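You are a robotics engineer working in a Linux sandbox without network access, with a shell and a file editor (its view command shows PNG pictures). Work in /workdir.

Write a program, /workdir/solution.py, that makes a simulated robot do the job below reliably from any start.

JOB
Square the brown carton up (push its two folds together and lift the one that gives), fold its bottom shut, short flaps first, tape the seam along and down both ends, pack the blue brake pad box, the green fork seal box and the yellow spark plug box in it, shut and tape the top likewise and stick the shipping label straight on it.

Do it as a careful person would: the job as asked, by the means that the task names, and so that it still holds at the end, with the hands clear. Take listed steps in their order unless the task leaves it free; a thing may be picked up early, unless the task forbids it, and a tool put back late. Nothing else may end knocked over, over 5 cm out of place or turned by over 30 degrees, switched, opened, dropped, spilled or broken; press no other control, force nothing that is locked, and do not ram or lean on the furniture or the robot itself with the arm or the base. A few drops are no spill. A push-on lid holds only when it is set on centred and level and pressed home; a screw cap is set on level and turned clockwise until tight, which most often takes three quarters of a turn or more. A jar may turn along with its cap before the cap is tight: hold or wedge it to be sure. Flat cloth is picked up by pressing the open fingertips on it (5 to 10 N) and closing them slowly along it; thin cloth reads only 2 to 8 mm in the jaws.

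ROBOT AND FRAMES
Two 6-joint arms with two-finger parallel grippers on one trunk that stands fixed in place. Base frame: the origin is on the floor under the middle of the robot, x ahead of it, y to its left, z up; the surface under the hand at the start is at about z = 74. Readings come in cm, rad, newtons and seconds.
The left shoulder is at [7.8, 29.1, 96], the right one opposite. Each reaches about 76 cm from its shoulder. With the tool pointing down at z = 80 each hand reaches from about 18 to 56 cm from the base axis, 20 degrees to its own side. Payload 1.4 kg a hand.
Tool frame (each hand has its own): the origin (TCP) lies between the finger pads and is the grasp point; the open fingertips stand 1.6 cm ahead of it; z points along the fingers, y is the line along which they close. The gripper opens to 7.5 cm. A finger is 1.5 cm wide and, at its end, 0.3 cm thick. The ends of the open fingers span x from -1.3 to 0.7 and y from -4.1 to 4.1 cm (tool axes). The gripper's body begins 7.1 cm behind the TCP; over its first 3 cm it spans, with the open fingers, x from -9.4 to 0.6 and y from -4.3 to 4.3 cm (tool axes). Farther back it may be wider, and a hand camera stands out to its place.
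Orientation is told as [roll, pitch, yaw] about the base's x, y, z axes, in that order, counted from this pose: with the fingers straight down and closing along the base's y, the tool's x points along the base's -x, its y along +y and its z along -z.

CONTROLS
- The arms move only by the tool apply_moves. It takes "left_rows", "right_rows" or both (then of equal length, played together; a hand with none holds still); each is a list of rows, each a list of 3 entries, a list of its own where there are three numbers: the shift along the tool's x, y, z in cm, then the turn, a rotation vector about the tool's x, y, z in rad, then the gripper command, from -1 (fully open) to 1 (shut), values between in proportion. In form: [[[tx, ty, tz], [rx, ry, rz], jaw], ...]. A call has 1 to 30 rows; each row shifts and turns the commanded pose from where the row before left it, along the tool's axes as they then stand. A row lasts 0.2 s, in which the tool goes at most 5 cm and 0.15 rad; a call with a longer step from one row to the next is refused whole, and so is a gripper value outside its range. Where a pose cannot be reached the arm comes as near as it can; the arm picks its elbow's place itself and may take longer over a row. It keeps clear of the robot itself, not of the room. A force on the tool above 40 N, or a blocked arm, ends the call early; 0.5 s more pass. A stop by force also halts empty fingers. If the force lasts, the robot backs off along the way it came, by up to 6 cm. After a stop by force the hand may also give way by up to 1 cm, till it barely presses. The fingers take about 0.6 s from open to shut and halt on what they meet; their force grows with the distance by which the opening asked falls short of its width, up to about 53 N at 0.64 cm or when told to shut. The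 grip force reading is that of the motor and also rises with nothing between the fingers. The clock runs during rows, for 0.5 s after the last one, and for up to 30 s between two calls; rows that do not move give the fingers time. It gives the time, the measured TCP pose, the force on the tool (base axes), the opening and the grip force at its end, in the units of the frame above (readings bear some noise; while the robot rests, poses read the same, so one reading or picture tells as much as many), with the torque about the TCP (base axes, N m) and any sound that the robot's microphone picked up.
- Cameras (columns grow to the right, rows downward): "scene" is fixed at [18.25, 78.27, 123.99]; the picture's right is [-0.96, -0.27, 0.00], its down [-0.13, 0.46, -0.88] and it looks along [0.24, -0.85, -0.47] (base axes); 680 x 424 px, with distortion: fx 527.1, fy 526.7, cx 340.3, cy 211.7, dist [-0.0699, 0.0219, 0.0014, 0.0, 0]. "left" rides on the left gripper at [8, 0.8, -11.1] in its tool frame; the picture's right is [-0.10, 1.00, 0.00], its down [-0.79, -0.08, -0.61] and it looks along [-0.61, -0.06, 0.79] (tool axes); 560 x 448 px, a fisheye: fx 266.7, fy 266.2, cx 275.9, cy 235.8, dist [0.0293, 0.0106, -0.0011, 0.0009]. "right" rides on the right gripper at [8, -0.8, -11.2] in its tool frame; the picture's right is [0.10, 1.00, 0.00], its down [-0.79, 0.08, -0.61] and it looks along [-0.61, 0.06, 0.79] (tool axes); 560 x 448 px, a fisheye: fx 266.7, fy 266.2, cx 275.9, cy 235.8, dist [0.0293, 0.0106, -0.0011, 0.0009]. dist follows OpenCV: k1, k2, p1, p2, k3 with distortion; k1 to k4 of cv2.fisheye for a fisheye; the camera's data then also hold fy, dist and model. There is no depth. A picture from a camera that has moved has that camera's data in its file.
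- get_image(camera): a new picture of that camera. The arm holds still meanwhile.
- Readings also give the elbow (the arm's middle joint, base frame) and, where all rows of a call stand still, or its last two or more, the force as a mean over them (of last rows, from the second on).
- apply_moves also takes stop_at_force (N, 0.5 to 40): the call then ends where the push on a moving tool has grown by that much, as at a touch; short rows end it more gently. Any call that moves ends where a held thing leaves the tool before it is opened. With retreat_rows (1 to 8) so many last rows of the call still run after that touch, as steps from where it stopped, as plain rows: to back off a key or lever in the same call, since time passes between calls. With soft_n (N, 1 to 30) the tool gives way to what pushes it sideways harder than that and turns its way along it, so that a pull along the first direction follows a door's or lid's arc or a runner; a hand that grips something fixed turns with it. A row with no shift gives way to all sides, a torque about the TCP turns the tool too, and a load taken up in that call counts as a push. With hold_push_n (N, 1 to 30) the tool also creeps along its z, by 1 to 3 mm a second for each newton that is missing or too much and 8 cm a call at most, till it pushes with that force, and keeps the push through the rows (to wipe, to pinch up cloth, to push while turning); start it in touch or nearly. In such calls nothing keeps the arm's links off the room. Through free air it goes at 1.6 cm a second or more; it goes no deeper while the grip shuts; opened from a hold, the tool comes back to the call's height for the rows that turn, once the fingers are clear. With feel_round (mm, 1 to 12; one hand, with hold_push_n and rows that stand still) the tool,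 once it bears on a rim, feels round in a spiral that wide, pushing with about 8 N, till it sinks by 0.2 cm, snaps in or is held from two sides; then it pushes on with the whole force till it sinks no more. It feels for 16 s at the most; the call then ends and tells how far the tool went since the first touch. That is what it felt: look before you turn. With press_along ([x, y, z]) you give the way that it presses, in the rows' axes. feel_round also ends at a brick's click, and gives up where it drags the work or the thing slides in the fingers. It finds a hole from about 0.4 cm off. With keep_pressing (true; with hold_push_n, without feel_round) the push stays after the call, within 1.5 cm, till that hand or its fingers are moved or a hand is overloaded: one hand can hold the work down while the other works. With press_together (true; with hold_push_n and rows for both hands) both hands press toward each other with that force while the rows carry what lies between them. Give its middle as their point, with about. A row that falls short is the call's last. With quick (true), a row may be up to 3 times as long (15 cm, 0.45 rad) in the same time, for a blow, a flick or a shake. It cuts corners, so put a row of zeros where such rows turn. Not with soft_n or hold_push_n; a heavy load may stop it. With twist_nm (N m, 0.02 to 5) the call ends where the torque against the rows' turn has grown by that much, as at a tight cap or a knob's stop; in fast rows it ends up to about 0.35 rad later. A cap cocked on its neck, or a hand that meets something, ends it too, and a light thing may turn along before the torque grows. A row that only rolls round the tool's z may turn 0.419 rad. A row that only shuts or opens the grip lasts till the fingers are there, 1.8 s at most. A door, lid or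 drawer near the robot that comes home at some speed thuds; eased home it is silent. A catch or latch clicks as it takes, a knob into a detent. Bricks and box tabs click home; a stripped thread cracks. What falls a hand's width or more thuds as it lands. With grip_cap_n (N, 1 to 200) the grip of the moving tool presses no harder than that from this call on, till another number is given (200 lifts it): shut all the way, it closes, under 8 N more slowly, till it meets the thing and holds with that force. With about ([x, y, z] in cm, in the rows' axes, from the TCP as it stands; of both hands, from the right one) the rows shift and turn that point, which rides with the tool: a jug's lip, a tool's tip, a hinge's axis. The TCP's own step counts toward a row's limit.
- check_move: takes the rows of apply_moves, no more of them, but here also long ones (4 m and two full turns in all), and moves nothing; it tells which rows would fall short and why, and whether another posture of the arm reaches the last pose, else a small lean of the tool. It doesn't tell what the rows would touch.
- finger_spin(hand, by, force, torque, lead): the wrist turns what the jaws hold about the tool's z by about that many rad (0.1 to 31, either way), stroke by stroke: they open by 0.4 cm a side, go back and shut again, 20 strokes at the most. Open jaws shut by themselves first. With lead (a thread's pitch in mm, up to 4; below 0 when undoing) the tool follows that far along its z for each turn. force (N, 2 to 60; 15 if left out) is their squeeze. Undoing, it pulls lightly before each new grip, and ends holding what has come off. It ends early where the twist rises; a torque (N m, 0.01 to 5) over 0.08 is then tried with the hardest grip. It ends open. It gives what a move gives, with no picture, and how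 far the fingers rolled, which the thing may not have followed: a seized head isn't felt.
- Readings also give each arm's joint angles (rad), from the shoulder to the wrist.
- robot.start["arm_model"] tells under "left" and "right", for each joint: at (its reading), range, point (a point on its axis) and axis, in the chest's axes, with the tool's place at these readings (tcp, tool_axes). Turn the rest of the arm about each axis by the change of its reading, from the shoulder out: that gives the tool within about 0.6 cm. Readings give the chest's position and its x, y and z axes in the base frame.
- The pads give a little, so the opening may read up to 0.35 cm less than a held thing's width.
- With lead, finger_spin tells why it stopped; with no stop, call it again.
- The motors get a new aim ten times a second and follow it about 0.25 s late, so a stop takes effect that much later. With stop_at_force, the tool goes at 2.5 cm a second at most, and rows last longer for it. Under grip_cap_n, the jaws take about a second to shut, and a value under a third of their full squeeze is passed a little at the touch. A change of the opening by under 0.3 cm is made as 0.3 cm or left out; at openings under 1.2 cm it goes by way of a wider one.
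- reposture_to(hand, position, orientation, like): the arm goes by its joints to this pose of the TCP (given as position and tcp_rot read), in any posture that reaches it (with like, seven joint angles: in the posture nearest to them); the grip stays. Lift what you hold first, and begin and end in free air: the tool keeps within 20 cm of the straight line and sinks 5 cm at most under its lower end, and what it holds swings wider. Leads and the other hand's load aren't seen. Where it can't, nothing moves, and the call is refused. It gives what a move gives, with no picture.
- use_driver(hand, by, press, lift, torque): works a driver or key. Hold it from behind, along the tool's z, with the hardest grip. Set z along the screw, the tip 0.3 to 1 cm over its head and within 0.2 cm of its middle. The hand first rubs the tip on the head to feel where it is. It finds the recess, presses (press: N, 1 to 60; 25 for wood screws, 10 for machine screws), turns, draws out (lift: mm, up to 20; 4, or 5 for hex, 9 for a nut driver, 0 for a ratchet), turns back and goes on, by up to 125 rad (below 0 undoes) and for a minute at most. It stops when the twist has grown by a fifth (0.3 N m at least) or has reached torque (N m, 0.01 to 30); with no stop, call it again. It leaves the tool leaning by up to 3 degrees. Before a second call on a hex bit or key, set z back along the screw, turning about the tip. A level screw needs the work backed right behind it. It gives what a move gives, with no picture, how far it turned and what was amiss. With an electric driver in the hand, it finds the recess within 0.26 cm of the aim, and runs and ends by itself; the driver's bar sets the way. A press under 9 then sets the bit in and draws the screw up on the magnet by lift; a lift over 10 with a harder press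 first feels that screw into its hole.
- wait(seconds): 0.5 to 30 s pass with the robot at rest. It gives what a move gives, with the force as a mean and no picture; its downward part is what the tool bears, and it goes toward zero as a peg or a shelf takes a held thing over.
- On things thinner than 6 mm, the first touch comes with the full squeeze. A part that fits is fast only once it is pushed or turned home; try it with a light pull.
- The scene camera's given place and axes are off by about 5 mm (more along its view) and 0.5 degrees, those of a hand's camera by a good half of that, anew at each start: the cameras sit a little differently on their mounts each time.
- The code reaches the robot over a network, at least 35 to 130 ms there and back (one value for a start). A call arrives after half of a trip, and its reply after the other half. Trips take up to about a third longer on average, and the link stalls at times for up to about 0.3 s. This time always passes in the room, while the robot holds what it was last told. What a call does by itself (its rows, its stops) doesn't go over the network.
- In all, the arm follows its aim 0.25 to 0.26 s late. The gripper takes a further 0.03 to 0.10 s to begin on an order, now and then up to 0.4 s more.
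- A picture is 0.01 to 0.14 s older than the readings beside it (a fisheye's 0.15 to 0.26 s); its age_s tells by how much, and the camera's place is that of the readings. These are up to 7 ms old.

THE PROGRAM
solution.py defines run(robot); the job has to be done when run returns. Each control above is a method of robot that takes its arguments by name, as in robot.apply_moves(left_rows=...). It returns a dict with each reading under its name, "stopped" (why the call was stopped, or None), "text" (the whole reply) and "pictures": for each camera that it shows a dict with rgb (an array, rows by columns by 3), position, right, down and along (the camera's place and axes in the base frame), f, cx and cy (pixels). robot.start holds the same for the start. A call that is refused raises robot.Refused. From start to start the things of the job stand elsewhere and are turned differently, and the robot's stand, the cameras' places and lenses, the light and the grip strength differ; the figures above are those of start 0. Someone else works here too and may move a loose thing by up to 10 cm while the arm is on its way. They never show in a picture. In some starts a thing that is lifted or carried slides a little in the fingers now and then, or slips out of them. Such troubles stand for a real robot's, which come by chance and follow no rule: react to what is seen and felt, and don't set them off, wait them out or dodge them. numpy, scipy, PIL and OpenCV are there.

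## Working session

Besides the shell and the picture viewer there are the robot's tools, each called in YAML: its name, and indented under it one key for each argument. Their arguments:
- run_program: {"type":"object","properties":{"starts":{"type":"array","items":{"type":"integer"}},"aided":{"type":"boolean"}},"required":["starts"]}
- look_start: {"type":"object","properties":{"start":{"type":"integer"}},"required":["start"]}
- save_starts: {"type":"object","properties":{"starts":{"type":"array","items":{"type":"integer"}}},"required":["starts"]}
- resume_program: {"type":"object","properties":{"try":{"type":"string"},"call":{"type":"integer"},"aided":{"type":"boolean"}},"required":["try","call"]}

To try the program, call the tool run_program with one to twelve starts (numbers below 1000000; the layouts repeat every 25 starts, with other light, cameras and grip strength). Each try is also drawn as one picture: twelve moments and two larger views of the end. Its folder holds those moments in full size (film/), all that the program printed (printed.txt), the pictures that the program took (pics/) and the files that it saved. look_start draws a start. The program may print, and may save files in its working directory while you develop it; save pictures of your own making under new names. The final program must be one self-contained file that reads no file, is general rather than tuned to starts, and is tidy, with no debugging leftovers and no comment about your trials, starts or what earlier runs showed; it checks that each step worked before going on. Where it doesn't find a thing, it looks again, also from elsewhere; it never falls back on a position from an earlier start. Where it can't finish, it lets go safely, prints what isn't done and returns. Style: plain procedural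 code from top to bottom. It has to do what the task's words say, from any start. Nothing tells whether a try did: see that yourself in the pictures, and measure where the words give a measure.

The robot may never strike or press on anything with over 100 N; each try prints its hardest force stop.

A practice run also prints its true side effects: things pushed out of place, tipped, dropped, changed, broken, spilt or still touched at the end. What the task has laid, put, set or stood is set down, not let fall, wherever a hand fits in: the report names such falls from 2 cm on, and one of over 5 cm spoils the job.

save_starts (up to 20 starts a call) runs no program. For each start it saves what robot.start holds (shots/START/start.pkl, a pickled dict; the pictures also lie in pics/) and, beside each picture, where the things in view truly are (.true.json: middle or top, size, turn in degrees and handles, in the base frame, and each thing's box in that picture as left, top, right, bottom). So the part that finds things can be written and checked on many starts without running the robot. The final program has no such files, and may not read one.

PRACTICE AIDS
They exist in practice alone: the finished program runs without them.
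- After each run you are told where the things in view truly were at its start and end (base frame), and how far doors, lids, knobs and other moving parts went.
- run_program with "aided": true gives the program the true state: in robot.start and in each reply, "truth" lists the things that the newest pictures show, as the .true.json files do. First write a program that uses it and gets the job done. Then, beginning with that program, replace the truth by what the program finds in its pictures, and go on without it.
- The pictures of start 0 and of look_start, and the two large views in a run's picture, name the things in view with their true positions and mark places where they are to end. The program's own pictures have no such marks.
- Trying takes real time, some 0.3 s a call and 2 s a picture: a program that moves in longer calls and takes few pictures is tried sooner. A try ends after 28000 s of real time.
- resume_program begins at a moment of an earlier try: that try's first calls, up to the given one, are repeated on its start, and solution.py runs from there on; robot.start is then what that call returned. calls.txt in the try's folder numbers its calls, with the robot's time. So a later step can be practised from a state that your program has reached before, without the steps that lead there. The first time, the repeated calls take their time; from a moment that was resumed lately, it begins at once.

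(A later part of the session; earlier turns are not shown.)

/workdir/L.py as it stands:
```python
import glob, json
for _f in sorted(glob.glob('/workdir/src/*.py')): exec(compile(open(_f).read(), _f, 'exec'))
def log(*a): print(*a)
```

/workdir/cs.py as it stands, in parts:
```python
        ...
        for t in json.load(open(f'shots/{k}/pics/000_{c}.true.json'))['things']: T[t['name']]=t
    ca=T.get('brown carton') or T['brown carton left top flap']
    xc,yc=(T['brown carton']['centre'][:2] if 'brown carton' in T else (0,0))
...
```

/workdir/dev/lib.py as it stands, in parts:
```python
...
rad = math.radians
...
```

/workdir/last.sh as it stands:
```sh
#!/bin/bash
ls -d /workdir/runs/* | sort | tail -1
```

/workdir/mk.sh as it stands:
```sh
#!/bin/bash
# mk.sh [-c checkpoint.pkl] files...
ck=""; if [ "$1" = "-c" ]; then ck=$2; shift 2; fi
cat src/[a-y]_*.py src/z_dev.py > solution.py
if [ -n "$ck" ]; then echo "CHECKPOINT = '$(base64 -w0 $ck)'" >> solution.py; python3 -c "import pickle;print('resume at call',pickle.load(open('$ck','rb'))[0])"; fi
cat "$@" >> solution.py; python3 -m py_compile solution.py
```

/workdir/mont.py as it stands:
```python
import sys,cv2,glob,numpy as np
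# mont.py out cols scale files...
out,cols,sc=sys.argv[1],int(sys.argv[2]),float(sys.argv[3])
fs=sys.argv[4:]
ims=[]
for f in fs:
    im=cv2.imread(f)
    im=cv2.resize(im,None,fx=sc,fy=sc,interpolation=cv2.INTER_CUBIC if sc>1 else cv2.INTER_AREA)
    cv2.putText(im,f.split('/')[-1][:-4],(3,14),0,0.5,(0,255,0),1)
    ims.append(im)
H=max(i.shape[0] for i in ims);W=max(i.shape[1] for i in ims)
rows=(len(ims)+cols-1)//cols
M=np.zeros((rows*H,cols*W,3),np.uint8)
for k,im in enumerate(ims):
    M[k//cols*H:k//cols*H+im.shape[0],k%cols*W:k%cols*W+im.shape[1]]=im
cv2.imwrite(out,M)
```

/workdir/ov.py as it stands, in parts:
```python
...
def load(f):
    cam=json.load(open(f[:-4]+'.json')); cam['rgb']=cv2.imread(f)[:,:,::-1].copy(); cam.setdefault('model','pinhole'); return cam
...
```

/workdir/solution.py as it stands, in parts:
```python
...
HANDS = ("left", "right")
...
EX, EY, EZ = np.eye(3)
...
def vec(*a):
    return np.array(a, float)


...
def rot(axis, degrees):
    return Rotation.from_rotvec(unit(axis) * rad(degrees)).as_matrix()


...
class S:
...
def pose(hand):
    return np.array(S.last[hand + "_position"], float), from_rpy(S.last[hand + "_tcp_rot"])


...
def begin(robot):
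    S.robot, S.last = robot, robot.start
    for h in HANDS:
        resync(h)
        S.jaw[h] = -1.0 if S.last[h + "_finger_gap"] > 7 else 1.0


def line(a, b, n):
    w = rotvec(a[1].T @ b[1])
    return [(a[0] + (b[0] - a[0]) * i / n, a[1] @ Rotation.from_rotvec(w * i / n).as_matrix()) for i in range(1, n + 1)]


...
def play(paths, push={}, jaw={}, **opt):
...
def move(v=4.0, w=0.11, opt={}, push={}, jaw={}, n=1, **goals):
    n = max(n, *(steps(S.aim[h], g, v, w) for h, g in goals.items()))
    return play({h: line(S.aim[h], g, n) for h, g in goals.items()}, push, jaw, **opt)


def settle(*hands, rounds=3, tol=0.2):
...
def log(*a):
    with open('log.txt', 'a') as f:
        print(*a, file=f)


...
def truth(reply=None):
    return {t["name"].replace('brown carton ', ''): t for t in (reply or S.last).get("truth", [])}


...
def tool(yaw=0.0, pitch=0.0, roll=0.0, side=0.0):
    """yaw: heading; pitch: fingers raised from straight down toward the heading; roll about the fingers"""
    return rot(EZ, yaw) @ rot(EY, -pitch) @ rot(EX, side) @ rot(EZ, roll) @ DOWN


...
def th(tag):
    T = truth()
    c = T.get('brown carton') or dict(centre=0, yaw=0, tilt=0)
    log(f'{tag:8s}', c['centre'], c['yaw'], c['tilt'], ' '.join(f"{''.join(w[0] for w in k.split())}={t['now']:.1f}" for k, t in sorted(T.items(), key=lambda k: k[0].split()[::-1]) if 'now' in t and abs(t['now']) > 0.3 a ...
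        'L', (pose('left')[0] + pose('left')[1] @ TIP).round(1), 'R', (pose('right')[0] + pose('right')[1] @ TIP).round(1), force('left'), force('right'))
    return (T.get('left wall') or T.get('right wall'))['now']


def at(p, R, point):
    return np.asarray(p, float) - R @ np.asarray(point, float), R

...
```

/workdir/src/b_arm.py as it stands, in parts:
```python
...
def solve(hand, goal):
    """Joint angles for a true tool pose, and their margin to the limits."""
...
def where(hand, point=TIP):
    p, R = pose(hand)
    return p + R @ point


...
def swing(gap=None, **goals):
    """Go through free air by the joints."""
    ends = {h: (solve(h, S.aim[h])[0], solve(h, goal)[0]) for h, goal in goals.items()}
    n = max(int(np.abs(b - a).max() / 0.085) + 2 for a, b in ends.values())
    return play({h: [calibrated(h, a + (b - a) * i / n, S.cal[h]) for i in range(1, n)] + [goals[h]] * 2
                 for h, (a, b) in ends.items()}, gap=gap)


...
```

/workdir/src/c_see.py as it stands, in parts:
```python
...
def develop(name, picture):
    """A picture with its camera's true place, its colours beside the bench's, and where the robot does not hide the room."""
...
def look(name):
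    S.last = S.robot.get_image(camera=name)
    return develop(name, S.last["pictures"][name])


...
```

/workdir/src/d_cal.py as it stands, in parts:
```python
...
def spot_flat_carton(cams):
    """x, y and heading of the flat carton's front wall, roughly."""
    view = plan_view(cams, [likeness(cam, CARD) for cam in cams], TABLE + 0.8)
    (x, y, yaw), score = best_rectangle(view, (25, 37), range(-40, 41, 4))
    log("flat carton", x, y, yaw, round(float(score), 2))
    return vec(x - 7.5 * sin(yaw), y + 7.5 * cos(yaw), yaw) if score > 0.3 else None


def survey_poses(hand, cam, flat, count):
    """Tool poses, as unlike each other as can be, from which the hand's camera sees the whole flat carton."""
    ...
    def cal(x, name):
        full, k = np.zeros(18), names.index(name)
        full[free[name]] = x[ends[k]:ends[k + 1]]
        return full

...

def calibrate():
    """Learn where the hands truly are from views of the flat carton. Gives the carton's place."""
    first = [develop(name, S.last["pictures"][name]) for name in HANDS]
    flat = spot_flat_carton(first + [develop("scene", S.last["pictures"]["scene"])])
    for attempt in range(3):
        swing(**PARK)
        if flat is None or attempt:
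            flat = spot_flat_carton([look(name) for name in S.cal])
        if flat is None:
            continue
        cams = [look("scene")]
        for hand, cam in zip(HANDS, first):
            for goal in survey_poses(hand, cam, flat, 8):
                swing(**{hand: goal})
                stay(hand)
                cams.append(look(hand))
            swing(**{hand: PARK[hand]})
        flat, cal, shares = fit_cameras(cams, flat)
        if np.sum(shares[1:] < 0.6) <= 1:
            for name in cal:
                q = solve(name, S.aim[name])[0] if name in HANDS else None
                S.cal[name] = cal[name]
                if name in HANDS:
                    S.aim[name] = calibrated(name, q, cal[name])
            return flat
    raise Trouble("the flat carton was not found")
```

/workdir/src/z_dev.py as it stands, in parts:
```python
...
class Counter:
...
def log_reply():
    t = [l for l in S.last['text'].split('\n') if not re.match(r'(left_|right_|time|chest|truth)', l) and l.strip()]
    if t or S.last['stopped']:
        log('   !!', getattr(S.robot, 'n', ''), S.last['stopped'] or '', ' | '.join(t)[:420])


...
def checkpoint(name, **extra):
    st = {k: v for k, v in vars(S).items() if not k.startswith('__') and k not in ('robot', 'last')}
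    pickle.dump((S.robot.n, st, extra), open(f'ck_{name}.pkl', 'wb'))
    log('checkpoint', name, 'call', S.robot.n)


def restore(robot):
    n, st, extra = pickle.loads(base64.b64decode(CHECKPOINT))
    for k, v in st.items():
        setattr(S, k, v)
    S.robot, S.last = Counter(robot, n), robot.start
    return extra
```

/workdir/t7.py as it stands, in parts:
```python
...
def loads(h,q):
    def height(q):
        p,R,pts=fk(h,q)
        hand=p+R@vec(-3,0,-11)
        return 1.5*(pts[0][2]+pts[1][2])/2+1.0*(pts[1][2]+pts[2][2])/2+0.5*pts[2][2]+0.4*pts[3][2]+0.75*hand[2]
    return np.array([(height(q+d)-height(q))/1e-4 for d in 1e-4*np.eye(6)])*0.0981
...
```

View /workdir/v/a.png

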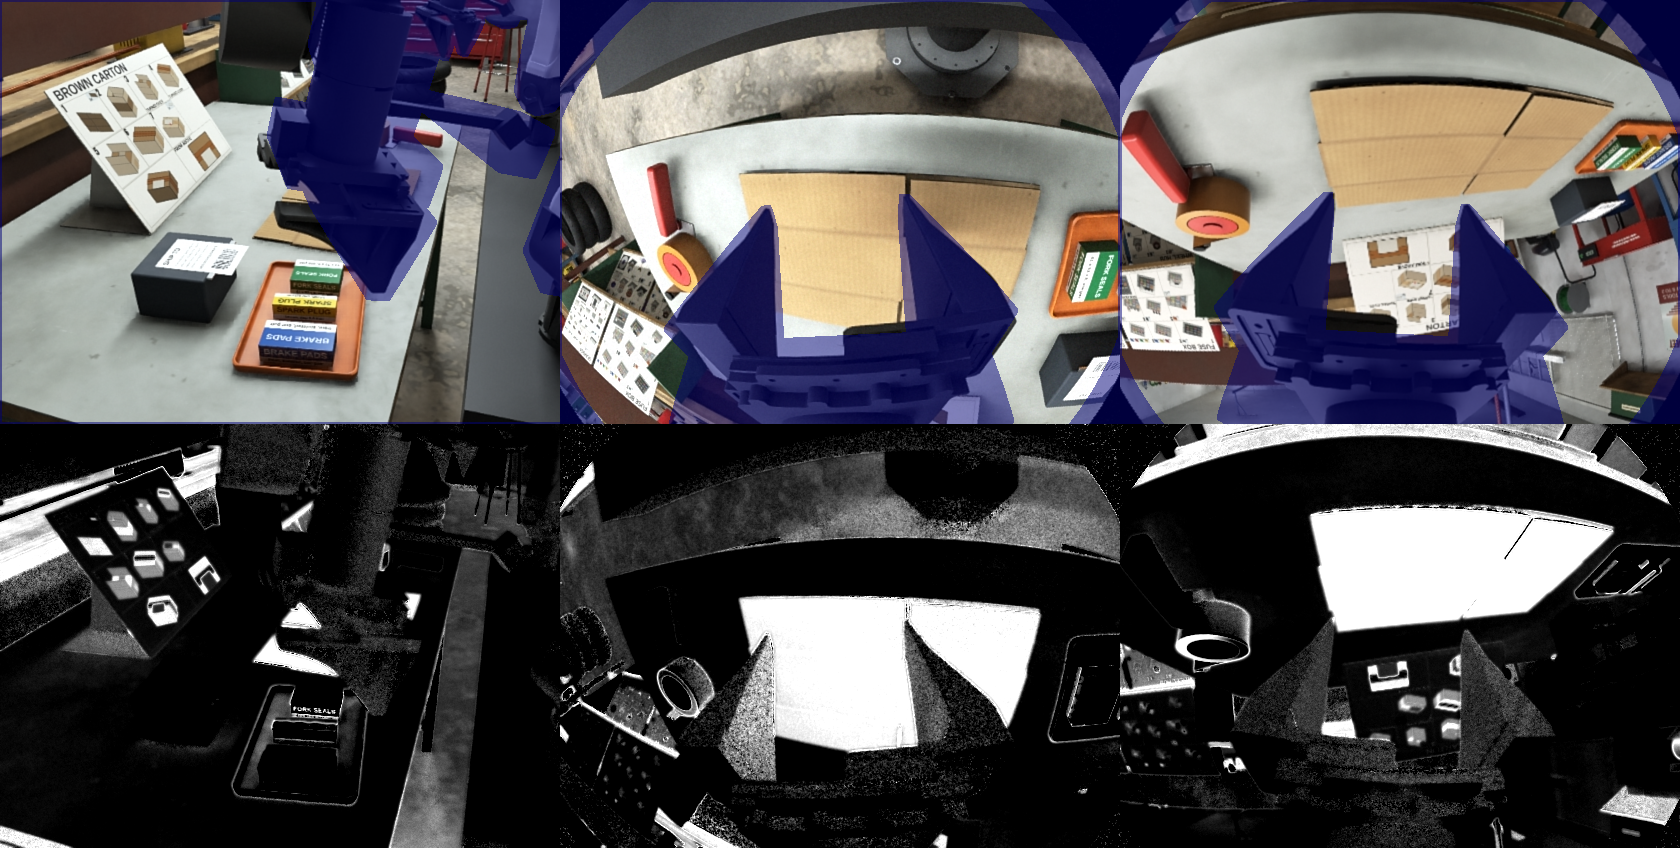

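```bash
cd /workdir; sed -i 's/survey_poses(hand, cam, flat, 8)/survey_poses(hand, cam, flat, 10)/' src/d_cal.py
cat > dry.py <<'EOF'
"""dry.py [start]: run solution.py on an ideal kinematic stand-in, to catch typos and reach errors"""
import sys, pickle, json, runpy, os, base64, numpy as np, traceback
from scipy.spatial.transform import Rotation
os.makedirs('/tmp/dry', exist_ok=True)
G = {}
exec(compile(open('/workdir/solution.py').read(), '/workdir/solution.py', 'exec'), G)
class Robot:
    class Refused(Exception): pass
    def __init__(s, k):
        s.start = pickle.load(open(f'/workdir/shots/{k % 25}/start.pkl', 'rb'))
        T = {}
        for c in ('scene', 'left', 'right'):
            for t in json.load(open(f'/workdir/shots/{k % 25}/pics/000_{c}.true.json'))['things']: T[t['name']] = t
        s.start['truth'] = list(T.values())
        s.r = {k: v for k, v in s.start.items() if k != 'pictures'}
        s.P = {h: G['reading'](h, s.r) for h in ('left', 'right')}
        s.P0 = dict(s.P)
        if 'CHECKPOINT' in G:
            s.P = dict(pickle.loads(base64.b64decode(G['CHECKPOINT']))[1]['cmd'])
            for h in s.P: s.put(h); s.start.update(s.r)
        s.n = 0
    def put(s, h):
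        p, R = s.P[h]
        s.r[h + '_position'], s.r[h + '_tcp_rot'] = p, Rotation.from_matrix(R @ G['DOWN']).as_euler('xyz')
    def apply_moves(s, left_rows=None, right_rows=None, **k):
        s.n += 1
        for h, rows in (('left', left_rows), ('right', right_rows)):
            if rows is None: continue
            assert 1 <= len(rows) <= 30
            p, R = s.P[h]
            for t, w, j in rows:
                assert np.linalg.norm(t) <= 5 and np.linalg.norm(w) <= 0.15 and -1 <= j <= 1, (t, w, j)
                p, R = p + R @ np.array(t), R @ Rotation.from_rotvec(w).as_matrix()
            s.P[h] = p, R; s.put(h)
            s.r[h + '_finger_gap'] = (1 - j) * 3.75
        s.r['time'] += 0.5 + 0.2 * len(left_rows or right_rows)
        s.r['text'] = ''
        return dict(s.r)
    def wait(s, seconds): return dict(s.r)
    def get_image(s, camera):
        return dict(s.r, pictures={camera: s.start['pictures'][camera]})
def fake_calibrate():
    G['swing'](**G['PARK']); T = G['truth'](); c = T.get('brown carton') or T['left top flap']
    return np.array([*c['centre'][:2], 0.0]) - (0 if 'size' in c else np.array([8.5, 3.5, 0]))
G['calibrate'] = fake_calibrate
_pose = G['pose']
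G['pose'] = lambda h: G['S'].aim.get(h) or _pose(h)
os.chdir('/tmp/dry')
for k in (sys.argv[1:] or ['0']):
    if os.path.exists('log.txt'): os.remove('log.txt')
    r = Robot(int(k)); G['S'].aim.clear()
    try:
        G['run'](r); print(k, 'dry ok', r.n, 'calls', round(r.r['time']), 's')
    except Exception as e:
        tb = traceback.extract_tb(e.__traceback__)
        print(k, 'FAIL', repr(e), [(t.lineno, t.line[:130]) for t in (tb[1:3] + tb[-1:])])
        os.system('grep -A3 REACH log.txt | cut -c1-250')
EOF
cat > dev/e3.py <<'EOF'

def run(robot):
    begin(Counter(robot))
    flat = calibrate()
    checkpoint('cal', flat=flat)
    log(*S.cal['left'].reshape(-1, 6)); log(*S.cal['right'].reshape(-1, 6))
    Rc = rot(EZ, flat[2])
    W = lambda x, y, z: vec(*flat[:2], TABLE) + Rc @ vec(x, y, z)
    g = 1.3
    RL, PL = Rc @ tool(0, 8, 0, -28), vec(0.6, 0.3, 1.6)
    RR, PR = Rc @ tool(0, 8, 0, 30), vec(0.6, g / 2 + 0.3, 1.6)
    PL = vec(0.6, -0.3, 1.6)
    x = -2
    zl, zr = 0.6 * sin(28), (0.6 + g) * sin(30)
    swing(left=at(W(x, 12, 12), RL, PL), right=at(W(x, -27, 12), RR, PR), gap=dict(left=0, right=g))
    move(v=2, left=at(W(x, 12, 2), RL, PL), right=at(W(x, -27, 2.5), RR, PR)); settle(*HANDS); th('above')
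    move(v=0.4, left=at(W(x, 12, zl), RL, PL), right=at(W(x, -27, zr), RR, PR), push=dict(left=(0, 0, -4), right=(0, 0, -2.5))); th('down')
    log('corners', where('left', PL), where('right', PR), W(x, 11, 0))
    look('left'); look('right')
    move(v=0.3, left=at(W(x, 11, zl), RL, PL), right=at(W(x, -26, zr), RR, PR), push=dict(left=(0, -5, -4), right=(0, 5, -2.5))); th('in')
    look('left'); look('right')
    for F, z in ((12, 0.2), (18, 0.8), (22, 2.5)):
        move(n=4, left=S.aim['left'], right=at(W(x, -26, zr + z), RR, PR), push=dict(left=(0, -F, -5), right=(0, F, 0.03 * F))); a = th('F')
        if a > 5: break
    arc = lambda a: at(W(x, -11 - 15 * cos(a), zr - 0.52 + 15 * sin(a)), RR, PR)
    move(n=4, left=S.aim['left'], right=arc(max(a, 18)), push=dict(left=(0, -8, -5), right=(0, 8, 1)))
    if th('a18') < 5:
        return
    def sweep(a0, a1, **k):
        n = int(abs(a1 - a0) / 4) + 1
        play(dict(left=[S.aim['left']], right=[arc(a) for a in np.linspace(a0, a1, n + 1)[1:]]), **k); th('a%d' % a1)
    sweep(max(a, 18), 45, push=dict(left=(0, -3, -5), right=(0, 4, 1)))
    sweep(45, 70, push=dict(left=(0, -1, -5), right=(0, 1, 0)))
    checkpoint('a70', flat=flat, zr=zr)
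    look('scene')
    sweep(70, 30)
EOF
./mk.sh dev/e3.py; python3 dry.py 1 0
```

```text
1 dry ok 9 calls 17 s
0 dry ok 9 calls 17 s
```

run_program:
  starts: [1]
  aided: true

```text
start 1: the program crashed; ended at 4 s after 2 calls; force stops 0; side effects: none; picture: runs/029_start1/film.png
truly, at the start (base frame, cm): brown carton middle [48.0, -12.0, 74.2], turned -90.0 degrees; blue brake pad box middle [46.6, 25.2, 75.8], turned -9.0 degrees; brown carton inside top [43.5, -12.0, 81.8], turned -90.0 degrees; green fork seal box middle [43.9, 10.5, 75.7], turned -10.0 degrees; yellow spark plug box middle [45.8, 17.7, 75.7], turned -8.0 degrees; shipping label middle [59.9, 13.0, 81.5], turned -90.0 degrees; brown carton left bottom flap middle [39.5, -8.5, 74.8], turned to 0.0 degrees (shut 90.0, open 0.0); brown carton front bottom flap middle [39.1, -12.0, 74.2], turned to 0.0 degrees (shut 90.0, open 0.0); brown carton left wall middle [48.0, -8.5, 74.8], turned to 2.0 degrees (shut 90.0, open 0.0); brown carton back bottom flap middle [39.1, -27.0, 75.1], turned to 0.0 degrees (shut 90.0, open 0.0); brown carton right bottom flap middle [39.5, -30.5, 74.4], turned to -0.0 degrees (shut 90.0, open 0.0); brown carton back wall middle [48.0, -27.0, 75.1], turned to 178.0 degrees (shut 90.0, open 0.0); brown carton left top flap middle [56.5, -8.5, 74.8], turned to 0.0 degrees (shut 90.0, open 0.0); brown carton front top flap middle [56.9, -12.0, 74.2], turned to 0.0 degrees (shut 90.0, open 0.0); brown carton right wall middle [48.0, -30.5, 74.4], turned to 2.0 degrees (shut 90.0, open 0.0); brown carton back top flap middle [56.9, -27.0, 75.1], turned to 0.0 degrees (shut 90.0, open 0.0)
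truly, at the end (base frame, cm): brown carton middle [48.0, -12.0, 74.2], turned -90.0 degrees; blue brake pad box middle [46.6, 25.2, 75.8], turned -9.0 degrees; brown carton inside top [43.5, -12.0, 81.8], turned -90.0 degrees; green fork seal box middle [43.9, 10.5, 75.7], turned -10.0 degrees; yellow spark plug box middle [45.8, 17.7, 75.7], turned -8.0 degrees; shipping label middle [59.9, 13.0, 81.5], turned -90.0 degrees; brown carton right bottom flap middle [39.5, -30.5, 74.4], turned to -0.0 degrees (shut 90.0, open 0.0); brown carton back bottom flap middle [39.1, -27.0, 75.1], turned to 0.0 degrees (shut 90.0, open 0.0); brown carton right wall middle [48.0, -30.5, 74.4], turned to 2.0 degrees (shut 90.0, open 0.0); orange spares tray middle [45.4, 17.8, 74.7], turned -99.0 degrees; brown carton back wall middle [48.0, -27.0, 75.1], turned to 178.0 degrees (shut 90.0, open 0.0); red tape gun middle [53.4, -53.3, 76.9], turned -21.0 degrees; brown carton right top flap middle [56.5, -30.5, 74.4], turned to -0.0 degrees (shut 90.0, open 0.0); brown carton back top flap middle [56.9, -27.0, 75.1], turned to 0.0 degrees (shut 90.0, open 0.0); brown carton front bottom flap middle [39.1, -12.0, 74.2], turned to 0.0 degrees (shut 90.0, open 0.0)
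truly, parts that move: brown carton left bottom flap turns from 90 (shut) to 0 (open) degrees: 0 at the start, 0 to 0 on the way, 0 at the end; brown carton front bottom flap turns from 90 (shut) to 0 (open) degrees: 0 at the start, 0 to 0 on the way, 0 at the end; brown carton left wall turns from 90 (shut) to 0 (open) degrees: 2 at the start, 2 to 2 on the way, 2 at the end; brown carton back bottom flap turns from 90 (shut) to 0 (open) degrees: 0 at the start, 0 to 0 on the way, 0 at the end; brown carton right bottom flap turns from 90 (shut) to 0 (open) degrees: -0 at the start, -0 to -0 on the way, -0 at the end; brown carton back wall turns from 90 (shut) to 0 (open) degrees: 178 at the start, 178 to 178 on the way, 178 at the end; brown carton left top flap turns from 90 (shut) to 0 (open) degrees: 0 at the start, 0 to 0 on the way, 0 at the end; brown carton front top flap turns from 90 (shut) to 0 (open) degrees: 0 at the start, 0 to 0 on the way, 0 at the end
Traceback (most recent call last):
  File "solution.py", line 722, in run
    flat = calibrate()
  File "solution.py", line 649, in calibrate
    cams = [look("scene")]
            ~~~~^^^^^^^^^
  File "solution.py", line 438, in look
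    return develop(name, S.last["pictures"][name])
  File "solution.py", line 418, in develop
    parts = hand_parts(pose(hand), opening(hand))
                       ~~~~^^^^^^
  File "solution.py", line 216, in pose
    return calibrated(hand, joints(hand), S.cal[hand])
                            ~~~~~~^^^^^^
  File "solution.py", line 212, in joints
    return bent(hand, ik(hand, *reading(hand))[0])
                                ~~~~~~~^^^^^^
  File "solution.py", line 208, in reading
    return np.array(reply[hand + "_position"], float), Rotation.from_euler("xyz", reply[hand + "_tcp_rot"]).as_matrix() @ DOWN
                    ~~~~~^^^^^^^^^^^^^^^^^^^^
KeyError: 'left_position'
```

```bash
cd /workdir; cat $(./last.sh)/log.txt
```

```text
flat carton 46.5 -20.5 0.0 0.78
   !! 1  left joints allow a turn about the tool's z of: [2.269, -2.269] | right joints allow a turn about the tool's z of: [2.269, -1.92]
```

```bash
cd /workdir; python3 - <<'EOF'
import re
s=open('src/c_see.py').read()
s=s.replace('''    S.last = S.robot.get_image(camera=name)
    return develop(name, S.last["pictures"][name])''','''    return develop(name, S.robot.get_image(camera=name)["pictures"][name])''')
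open('src/c_see.py','w').write(s)
s=open('src/z_dev.py').read()
s=s.replace("(left_|right_|time|chest|truth)","(left_|right_|time|chest|truth|left joints allow|right joints allow)")
open('src/z_dev.py','w').write(s)
s=open('dry.py').read()
s=s.replace("return dict(s.r, pictures={camera: s.start['pictures'][camera]})","return dict(pictures={camera: s.start['pictures'][camera]})")
open('dry.py','w').write(s)
EOF
./mk.sh dev/e3.py; python3 dry.py 1; python3 - <<'EOF'
import sys; sys.path.insert(0,'/workdir')
from L import *
import time
for k in (1,6,9,12):
    class Rb: start=pickle.load(open(f'/workdir/shots/{k}/start.pkl','rb'))
    begin(Rb); first=[develop(n,S.last['pictures'][n]) for n in HANDS]; flat=spot_flat_carton(first)
    for h,c in zip(HANDS,first):
        t=time.time(); P=survey_poses(h,c,flat,10); print(h,round(time.time()-t,1),np.ptp([np.degrees(solve(h,g)[0]) for g in P],axis=0))
EOF
```

```text
1 dry ok 9 calls 17 s
flat carton 45.5 -20.5 0.0 0.76
left 0.2 [ 47.17  62.13  88.38  66.21  95.18 194.23]
right 0.3 [111.87  79.7   70.06  63.89  78.22 206.51]
flat carton 52.5 -32.5 0.0 0.64
left 0.2 [ 18.09  32.72  64.2   72.83  52.95 166.77]
right 0.3 [114.97  90.14  85.6   47.6   86.43 197.09]
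flat carton 48.5 -20.0 0.0 0.63
left 0.3 [ 38.3   59.04  86.69  65.8   76.3  185.33]
right 0.3 [105.58  98.74  81.59  60.86  82.6  203.41]
flat carton 48.0 -14.0 0.0 0.7
left 0.3 [ 59.01  58.99  91.07  74.6   91.47 204.03]
right 0.3 [ 99.6   79.79  83.74  65.16  87.32 191.4 ]
```

run_program:
  starts: [1]
  aided: true

```text
start 1: the program ran to its end; ended at 164 s after 85 calls; force stops 0; side effects: none; picture: runs/030_start1/film.png
truly, at the start (base frame, cm): brown carton middle [48.0, -12.0, 74.2], turned -90.0 degrees; blue brake pad box middle [46.6, 25.2, 75.8], turned -9.0 degrees; brown carton inside top [43.5, -12.0, 81.8], turned -90.0 degrees; green fork seal box middle [43.9, 10.5, 75.7], turned -10.0 degrees; yellow spark plug box middle [45.8, 17.7, 75.7], turned -8.0 degrees; shipping label middle [59.9, 13.0, 81.5], turned -90.0 degrees; brown carton left bottom flap middle [39.5, -8.5, 74.8], turned to 0.0 degrees (shut 90.0, open 0.0); brown carton front bottom flap middle [39.1, -12.0, 74.2], turned to 0.0 degrees (shut 90.0, open 0.0); brown carton left wall middle [48.0, -8.5, 74.8], turned to 2.0 degrees (shut 90.0, open 0.0); brown carton back bottom flap middle [39.1, -27.0, 75.1], turned to 0.0 degrees (shut 90.0, open 0.0); brown carton right bottom flap middle [39.5, -30.5, 74.4], turned to -0.0 degrees (shut 90.0, open 0.0); brown carton back wall middle [48.0, -27.0, 75.1], turned to 178.0 degrees (shut 90.0, open 0.0); brown carton left top flap middle [56.5, -8.5, 74.8], turned to 0.0 degrees (shut 90.0, open 0.0); brown carton front top flap middle [56.9, -12.0, 74.2], turned to 0.0 degrees (shut 90.0, open 0.0); brown carton right wall middle [48.0, -30.5, 74.4], turned to 2.0 degrees (shut 90.0, open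 0.0); brown carton back top flap middle [56.9, -27.0, 75.1], turned to 0.0 degrees (shut 90.0, open 0.0)
truly, at the end (base frame, cm): brown carton middle [47.9, -11.7, 74.2], turned -90.0 degrees; blue brake pad box middle [46.6, 25.2, 75.8], turned -9.0 degrees; brown carton inside top [43.4, -11.7, 81.8], turned -90.0 degrees; green fork seal box middle [43.9, 10.5, 75.7], turned -10.0 degrees; yellow spark plug box middle [45.8, 17.7, 75.7], turned -8.0 degrees; shipping label middle [59.9, 13.0, 81.5], turned -90.0 degrees; brown carton left wall middle [47.9, -7.7, 77.1], turned to 20.1 degrees (shut 90.0, open 0.0); brown carton right wall middle [47.8, -29.8, 76.8], turned to 20.1 degrees (shut 90.0, open 0.0); brown carton left bottom flap middle [39.4, -7.7, 77.1], turned to 0.0 degrees (shut 90.0, open 0.0); brown carton right bottom flap middle [39.3, -29.8, 76.8], turned to -0.0 degrees (shut 90.0, open 0.0); brown carton back wall middle [47.8, -25.8, 79.7], turned to 159.9 degrees (shut 90.0, open 0.0); brown carton left top flap middle [56.4, -7.7, 77.1], turned to 0.0 degrees (shut 90.0, open 0.0); brown carton front bottom flap middle [39.0, -11.7, 74.2], turned to 0.0 degrees (shut 90.0, open 0.0); brown carton right top flap middle [56.3, -29.8, 76.8], turned to -0.0 degrees (shut 90.0, open 0.0); brown carton back bottom flap middle [39.0, -25.8, 79.7], turned to 0.0 degrees (shut 90.0, open 0.0); brown carton back top flap middle [56.7, -25.8, 79.7], turned to 0.0 degrees (shut 90.0, open 0.0)
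truly, parts that move: brown carton left bottom flap turns from 90 (shut) to 0 (open) degrees: 0 at the start, 0 to 0 on the way, 0 at the end; brown carton front bottom flap turns from 90 (shut) to 0 (open) degrees: 0 at the start, 0 to 0 on the way, 0 at the end; brown carton left wall turns from 90 (shut) to 0 (open) degrees: 2 at the start, 2 to 66.1 on the way, 20.1 at the end; brown carton back bottom flap turns from 90 (shut) to 0 (open) degrees: 0 at the start, 0 to 0 on the way, 0 at the end; brown carton right bottom flap turns from 90 (shut) to 0 (open) degrees: -0 at the start, -0 to -0 on the way, -0 at the end; brown carton back wall turns from 90 (shut) to 0 (open) degrees: 178 at the start, 113.9 to 178 on the way, 159.9 at the end; brown carton left top flap turns from 90 (shut) to 0 (open) degrees: 0 at the start, 0 to 0 on the way, 0 at the end; brown carton front top flap turns from 90 (shut) to 0 (open) degrees: 0 at the start, 0 to 0 on the way, 0 at the end
```

```bash
cd /workdir; cat $(./last.sh)/log.txt
```

```text
flat carton 46.5 -20.5 0.0 0.78
calibration [ 47.79 -12.52  -0.26] [0.91 1.   0.97 0.98 1.   1.   1.   1.   0.99 1.   0.94 0.94 0.93 0.95 0.94 1.   1.   0.97 1.   1.   0.92]
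checkpoint cal call 67
[-0.17 -0.46 -0.32 -0.02 -1.01  0.  ] [-0.31  0.09  0.06 -0.66 -1.01  1.77] [-0.25  0.17 -0.26  0.09 -0.29 -0.12]
[-0.15 -0.12 -0.01  0.16 -0.84  0.  ] [ 0.22  0.05  0.43 -0.49  1.03 -3.17] [-0.11 -0.03  0.18 -0.23 -0.49 -0.05]
above  #72 [48.0, -12.0, 74.2] -90.0 0 lw=2 L[47.  -0.3 76.3] e[ 0.3 -0.1  0.3] F[-4  2  2] g0.0 R[ 46.6 -40.4  76.1] e[ 0.1 -0.1 -0.1] F[ 0  0 -2] g1.3
down   #73 [48.0, -12.0, 74.2] -90.0 0 lw=2 L[46.3  0.  74. ] e[-0.4  0.3 -0.2] F[0 1 6] g0.0 R[ 46.9 -40.5  74.5] e[ 0.4 -0.2 -0.1] F[ 1 -2  6] g1.3
corners [45.47 -0.24 74.08] [ 46.07 -39.72  74.81] [45.84 -1.51 74.  ]
in     #76 [48.0, -11.6, 74.2] -90.0 0 lw=2 L[46.3 -1.3 74. ] e[-0.4 -0.1 -0.2] F[-5  7  3] g0.0 R[ 46.6 -38.9  74.5] e[ 0.1  0.5 -0.1] F[ 4 -7  1] g1.3
F      #79 [48.0, -11.6, 74.2] -90.0 0 lw=2 L[46.3 -1.2 74. ] e[-0.4  0.  -0.3] F[-3 15  6] g0.0 R[ 46.5 -38.9  74.5] e[-0.   0.4 -0.3] F[  3 -12  -1] g1.2
F      #80 [47.9, -11.6, 74.2] -90.0 0 lw=6 L[46.3 -1.2 73.9] e[-0.3  0.1 -0.4] F[-4 21  7] g0.0 R[ 46.3 -38.8  75.3] e[-0.2  0.5 -0.1] F[  2 -17  -1] g1.2
a18    #81 [48.0, -11.6, 74.7] -90.0 2 lw=15 L[46.3 -1.3 74. ] e[-0.4 -0.  -0.3] F[-3 10  5] g0.0 R[ 46.5 -38.2  79.3] e[-0.   0.4  0.6] F[ 3 -9  0] g1.2
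a45    #82 [48.2, -11.4, 76.5] -88.0 12 lw=15 L[46.3 -1.3 74. ] e[-0.4 -0.1 -0.2] F[-2  4  5] g0.0 R[ 47.4 -36.6  85.4] e[ 0.9 -1.6  0.7] F[  4 -11   1] g1.2
a70    #83 [47.9, -11.8, 74.4] -90.0 1 lw=66 L[46.3 -1.3 74. ] e[-0.4 -0.1 -0.2] F[-3  4  5] g0.0 R[ 46.7 -30.   88.1] e[ 0.1 -0.5 -0.1] F[ 4 -4  1] g1.3
checkpoint a70 call 83
a30    #85 [47.9, -11.7, 74.2] -90.0 0 lw=20 L[46.3 -1.3 74. ] e[-0.3 -0.1 -0.2] F[-2  3  6] g0.0 R[ 46.4 -37.2  81.5] e[-0.1  0.1 -0.1] F[-4  2  0] g1.3
```

```bash
cd /workdir; R=$(./last.sh); ls $R/film; python3 mont.py v/a.png 3 0.9 $R/pics/07[4578]*.png $R/pics/084*.png $(ls $R/film/* | tail -1)
```

```text
00_0s.png
01_9s.png
02_27s.png
03_43s.png
04_55s.png
05_70s.png
06_89s.png
07_102s.png
08_114s.png
09_129s.png
10_156s.png
11_164s.png[ WARN:0@0.007] global loadsave.cpp:275 findDecoder imread_('/workdir/runs/030_start1/pics/07[4578]*.png'): can't open/read file: check file path/integrity
Traceback (most recent call last):
  File "/workdir/mont.py", line 8, in <module>
    im=cv2.resize(im,None,fx=sc,fy=sc,interpolation=cv2.INTER_CUBIC if sc>1 else cv2.INTER_AREA)
cv2.error: OpenCV(4.12.0) /io/opencv/modules/imgproc/src/resize.cpp:4208: error: (-215:Assertion failed) !ssize.empty() in function 'resize'
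```

View /workdir/v/a.png

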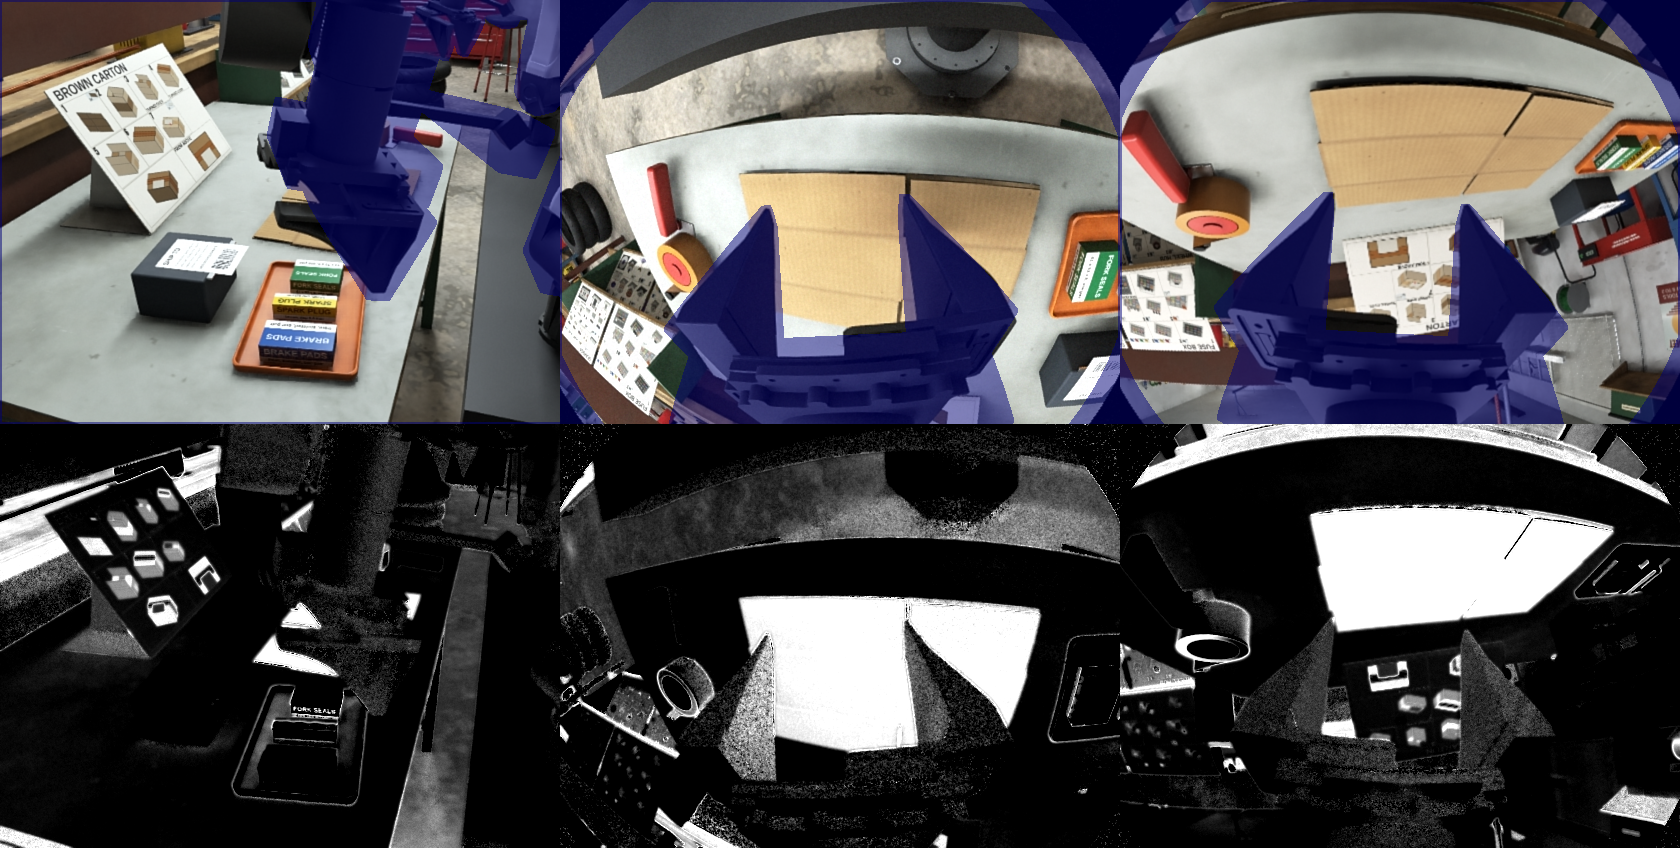

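```bash
cd /workdir; sed -i 's/^fs=sys.argv\[4:\]/import os\nif os.path.exists(out): os.remove(out)\nfs=sys.argv[4:]/' mont.py; R=$(./last.sh); ls $R/pics/*.png | tail -6; tail -3 $R/calls.txt; python3 mont.py v/a.png 3 0.9 $(ls $R/pics/*.png | tail -5) $(ls $R/film/* | tail -1)
```

```text
/workdir/runs/030_start1/pics/085_right.png
/workdir/runs/030_start1/pics/095_left.png
/workdir/runs/030_start1/pics/096_right.png
/workdir/runs/030_start1/pics/098_left.png
/workdir/runs/030_start1/pics/099_right.png
/workdir/runs/030_start1/pics/106_scene.png
83 161.1 s apply_moves
84 161.1 s get_image
85 164.0 s apply_moves
```

View /workdir/v/a.png

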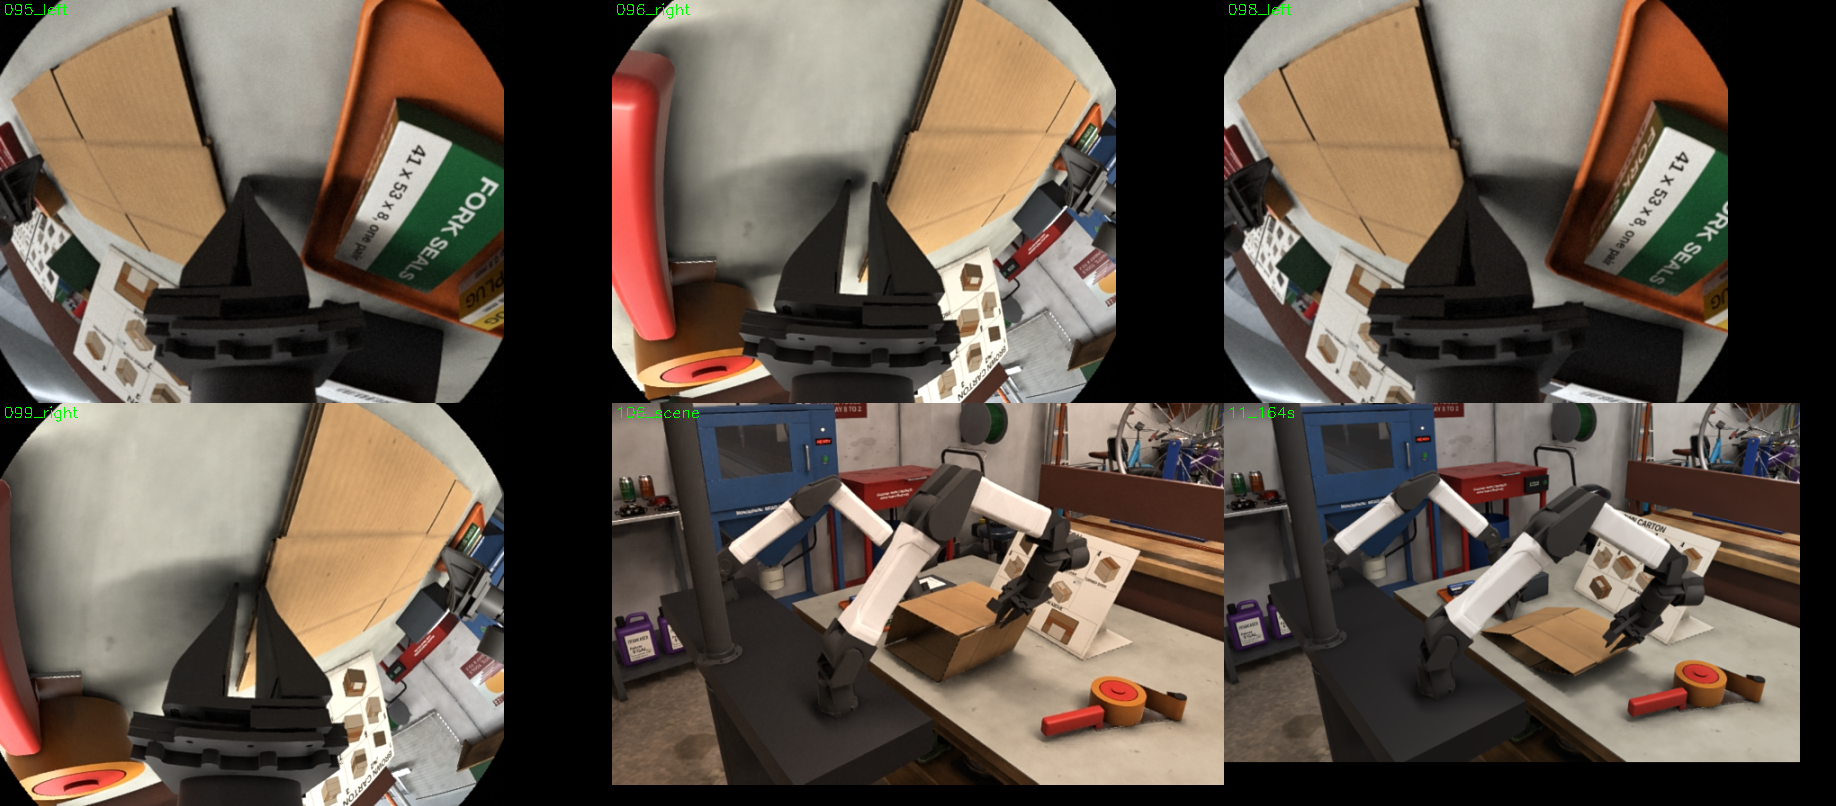

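```bash
cd /workdir; cp runs/030_start1/ck_a70.pkl ck_a70_1.pkl; cp runs/030_start1/ck_cal.pkl ck_cal_1.pkl; cat > dev/e4.py <<'EOF'

def run(robot):
    X = restore(robot); flat = X['flat']
    Rc = rot(EZ, flat[2])
    W = lambda x, y, z: vec(*flat[:2], TABLE) + Rc @ vec(x, y + 0.4, z)
    x = -1
    C = lambda a, r=15.2: W(x, -11.2 - r * cos(a), 0.5 + r * sin(a))
    g = 3.0
    def nest(a, r=15.2):
        return at(C(a, r), Rc @ tool(0, 8, 0, min(55, 90 - a / 2)), vec(-0.2, 0, 1.6 - g / 2 / math.tan(rad(a / 2))))
    move(n=8, right=nest(70), gap=dict(right=g), push=dict(right=(0, 3, -3))); th('nest')
    def sweep(a0, a1, F):
        n = int(abs(a1 - a0) / 3) + 1
        play(dict(right=[nest(a) for a in np.linspace(a0, a1, n + 1)[1:]]), push=dict(right=(0, F * cos(a1) + 2 * sin(a1), -F * sin(a1) + 2 * cos(a1)))); th('a%d' % a1, ['right'])
    sweep(70, 82, 10)
    look('scene')
    p, R = S.aim['left']
    move(n=3, left=(p + vec(0, 2, 3), R), push=dict(left=(0, 0, 0)))
    move(left=(p + vec(-4, 16, 22), R)); th('left')
    sweep(82, 95, 10)
    a = 95
    for b in (110, 125, 140, 150):
        sweep(a, b, 7)
        look('scene')
        a = b - 55
        sweep(b, b - 15, 2); 
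        play(dict(right=[nest(t, 15.2 + 0.03 * (b - 15 - t)) for t in np.linspace(b - 15, a, 12)]), push=dict(right=(0, 0, 0))); now = th('back', ['right'])
        if now < 78:
            return
        move(right=nest(now)); a = now
EOF
./mk.sh -c ck_a70_1.pkl dev/e4.py; python3 dry.py 1
```

```text
resume at call 83
1 dry ok 8 calls 14 s
```

resume_program:
  try: "030_start1"
  call: 83
  aided: true

```text
start 1: the program ran to its end; ended at 177 s after 10 calls; force stops 0; side effects: pc carton back is still touched; picture: runs/031_start1/film.png
truly, at the start (base frame, cm): brown carton middle [48.0, -12.0, 74.2], turned -90.0 degrees; blue brake pad box middle [46.6, 25.2, 75.8], turned -9.0 degrees; brown carton inside top [43.5, -12.0, 81.8], turned -90.0 degrees; green fork seal box middle [43.9, 10.5, 75.7], turned -10.0 degrees; yellow spark plug box middle [45.8, 17.7, 75.7], turned -8.0 degrees; shipping label middle [59.9, 13.0, 81.5], turned -90.0 degrees; brown carton left bottom flap middle [39.5, -8.5, 74.8], turned to 0.0 degrees (shut 90.0, open 0.0); brown carton front bottom flap middle [39.1, -12.0, 74.2], turned to 0.0 degrees (shut 90.0, open 0.0); brown carton left wall middle [48.0, -8.5, 74.8], turned to 2.0 degrees (shut 90.0, open 0.0); brown carton back bottom flap middle [39.1, -27.0, 75.1], turned to 0.0 degrees (shut 90.0, open 0.0); brown carton right bottom flap middle [39.5, -30.5, 74.4], turned to -0.0 degrees (shut 90.0, open 0.0); brown carton back wall middle [48.0, -27.0, 75.1], turned to 178.0 degrees (shut 90.0, open 0.0); brown carton left top flap middle [56.5, -8.5, 74.8], turned to 0.0 degrees (shut 90.0, open 0.0); brown carton front top flap middle [56.9, -12.0, 74.2], turned to 0.0 degrees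 (shut 90.0, open 0.0); brown carton right wall middle [48.0, -30.5, 74.4], turned to 2.0 degrees (shut 90.0, open 0.0); brown carton back top flap middle [56.9, -27.0, 75.1], turned to 0.0 degrees (shut 90.0, open 0.0)
truly, at the end (base frame, cm): brown carton middle [47.9, -10.8, 74.2], turned -90.0 degrees; blue brake pad box middle [46.6, 25.2, 75.8], turned -9.0 degrees; brown carton inside top [43.4, -10.8, 81.8], turned -90.0 degrees; green fork seal box middle [43.9, 10.5, 75.7], turned -10.0 degrees; yellow spark plug box middle [45.8, 17.7, 75.7], turned -8.0 degrees; shipping label middle [59.9, 13.0, 81.5], turned -90.0 degrees; brown carton right wall middle [47.8, -25.6, 80.9], turned to 61.3 degrees (shut 90.0, open 0.0); brown carton right bottom flap middle [39.3, -25.5, 80.8], turned to -0.0 degrees (shut 90.0, open 0.0); brown carton right top flap middle [56.3, -25.7, 80.8], turned to -0.0 degrees (shut 90.0, open 0.0); brown carton back wall middle [47.9, -18.0, 87.7], turned to 118.7 degrees (shut 90.0, open 0.0); brown carton back bottom flap middle [39.0, -18.0, 87.7], turned to 0.0 degrees (shut 90.0, open 0.0); brown carton back top flap middle [56.7, -18.1, 87.7], turned to 0.0 degrees (shut 90.0, open 0.0); orange spares tray middle [45.4, 17.8, 74.7], turned -99.0 degrees; brown carton front bottom flap middle [39.0, -10.8, 74.2], turned to 0.1 degrees (shut 90.0, open 0.0); brown carton front top flap middle [56.8, -10.9, 74.2], turned to 0.1 degrees (shut 90.0, open 0.0); brown carton left bottom flap middle [39.5, -3.2, 81.0], turned to 0.0 degrees (shut 90.0, open 0.0)
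truly, parts that move: brown carton left bottom flap turns from 90 (shut) to 0 (open) degrees: 0 at the start, 0 to 0 on the way, 0 at the end; brown carton front bottom flap turns from 90 (shut) to 0 (open) degrees: 0 at the start, 0 to 0.1 on the way, 0.1 at the end; brown carton left wall turns from 90 (shut) to 0 (open) degrees: 2 at the start, 2 to 118.4 on the way, 103 at the end; brown carton back bottom flap turns from 90 (shut) to 0 (open) degrees: 0 at the start, 0 to 0 on the way, 0 at the end; brown carton right bottom flap turns from 90 (shut) to 0 (open) degrees: -0 at the start, -0 to -0 on the way, -0 at the end; brown carton back wall turns from 90 (shut) to 0 (open) degrees: 178 at the start, 61.6 to 178 on the way, 118.7 at the end; brown carton left top flap turns from 90 (shut) to 0 (open) degrees: 0 at the start, 0 to 0.5 on the way, 0.5 at the end; brown carton front top flap turns from 90 (shut) to 0 (open) degrees: 0 at the start, 0 to 0.1 on the way, 0.1 at the end
```

```bash
cd /workdir; cat $(./last.sh)/log.txt
```

```text
nest   #84 [47.9, -11.8, 74.3] -90.0 0 lw=81 L[46.3 -1.3 74. ] e[-0.3 -0.1 -0.2] F[-3  4  6] g0.0 R[ 46.8 -26.5  87.8] e[-0.1  0.2  0.2] F[-4  0  3] g3.1
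a82    #85 [47.9, -11.9, 74.3] -90.0 1 lw=92 R[ 46.9 -24.1  88.2] e[ 0.   0.1 -0.3] F[ 3 -6  9] g3.1
left   #88 [47.9, -11.9, 74.2] -90.0 0 lw=94 L[43.5 14.8 96.6] e[0.8 0.1 0.4] F[-1  0 -1] g0.0 R[ 46.9 -23.5  88.1] e[ 0.   0.6 -0.3] F[ 4 -2  7] g3.1
a95    #89 [47.9, -11.9, 74.2] -90.0 0 lw=105 R[ 46.9 -20.7  87.8] e[ 0.   0.4 -0.8] F[5 0 6] g3.1
a110   #90 [47.9, -11.9, 74.2] -90.0 0 lw=118 R[ 46.9 -17.7  86.8] e[ 0.  -0.2 -1.1] F[5 0 4] g3.1
a95    #92 [47.9, -11.7, 74.2] -90.0 0 lw=103 R[ 46.7 -21.1  88. ] e[-0.2 -0.1 -0.7] F[-5  0  0] g3.1
back   #93 [47.9, -10.8, 74.2] -90.0 0 rw=61 R[ 46.9 -30.5  86.2] e[-0.  -0.1 -0.1] F[-5  3  0] g3.1
```

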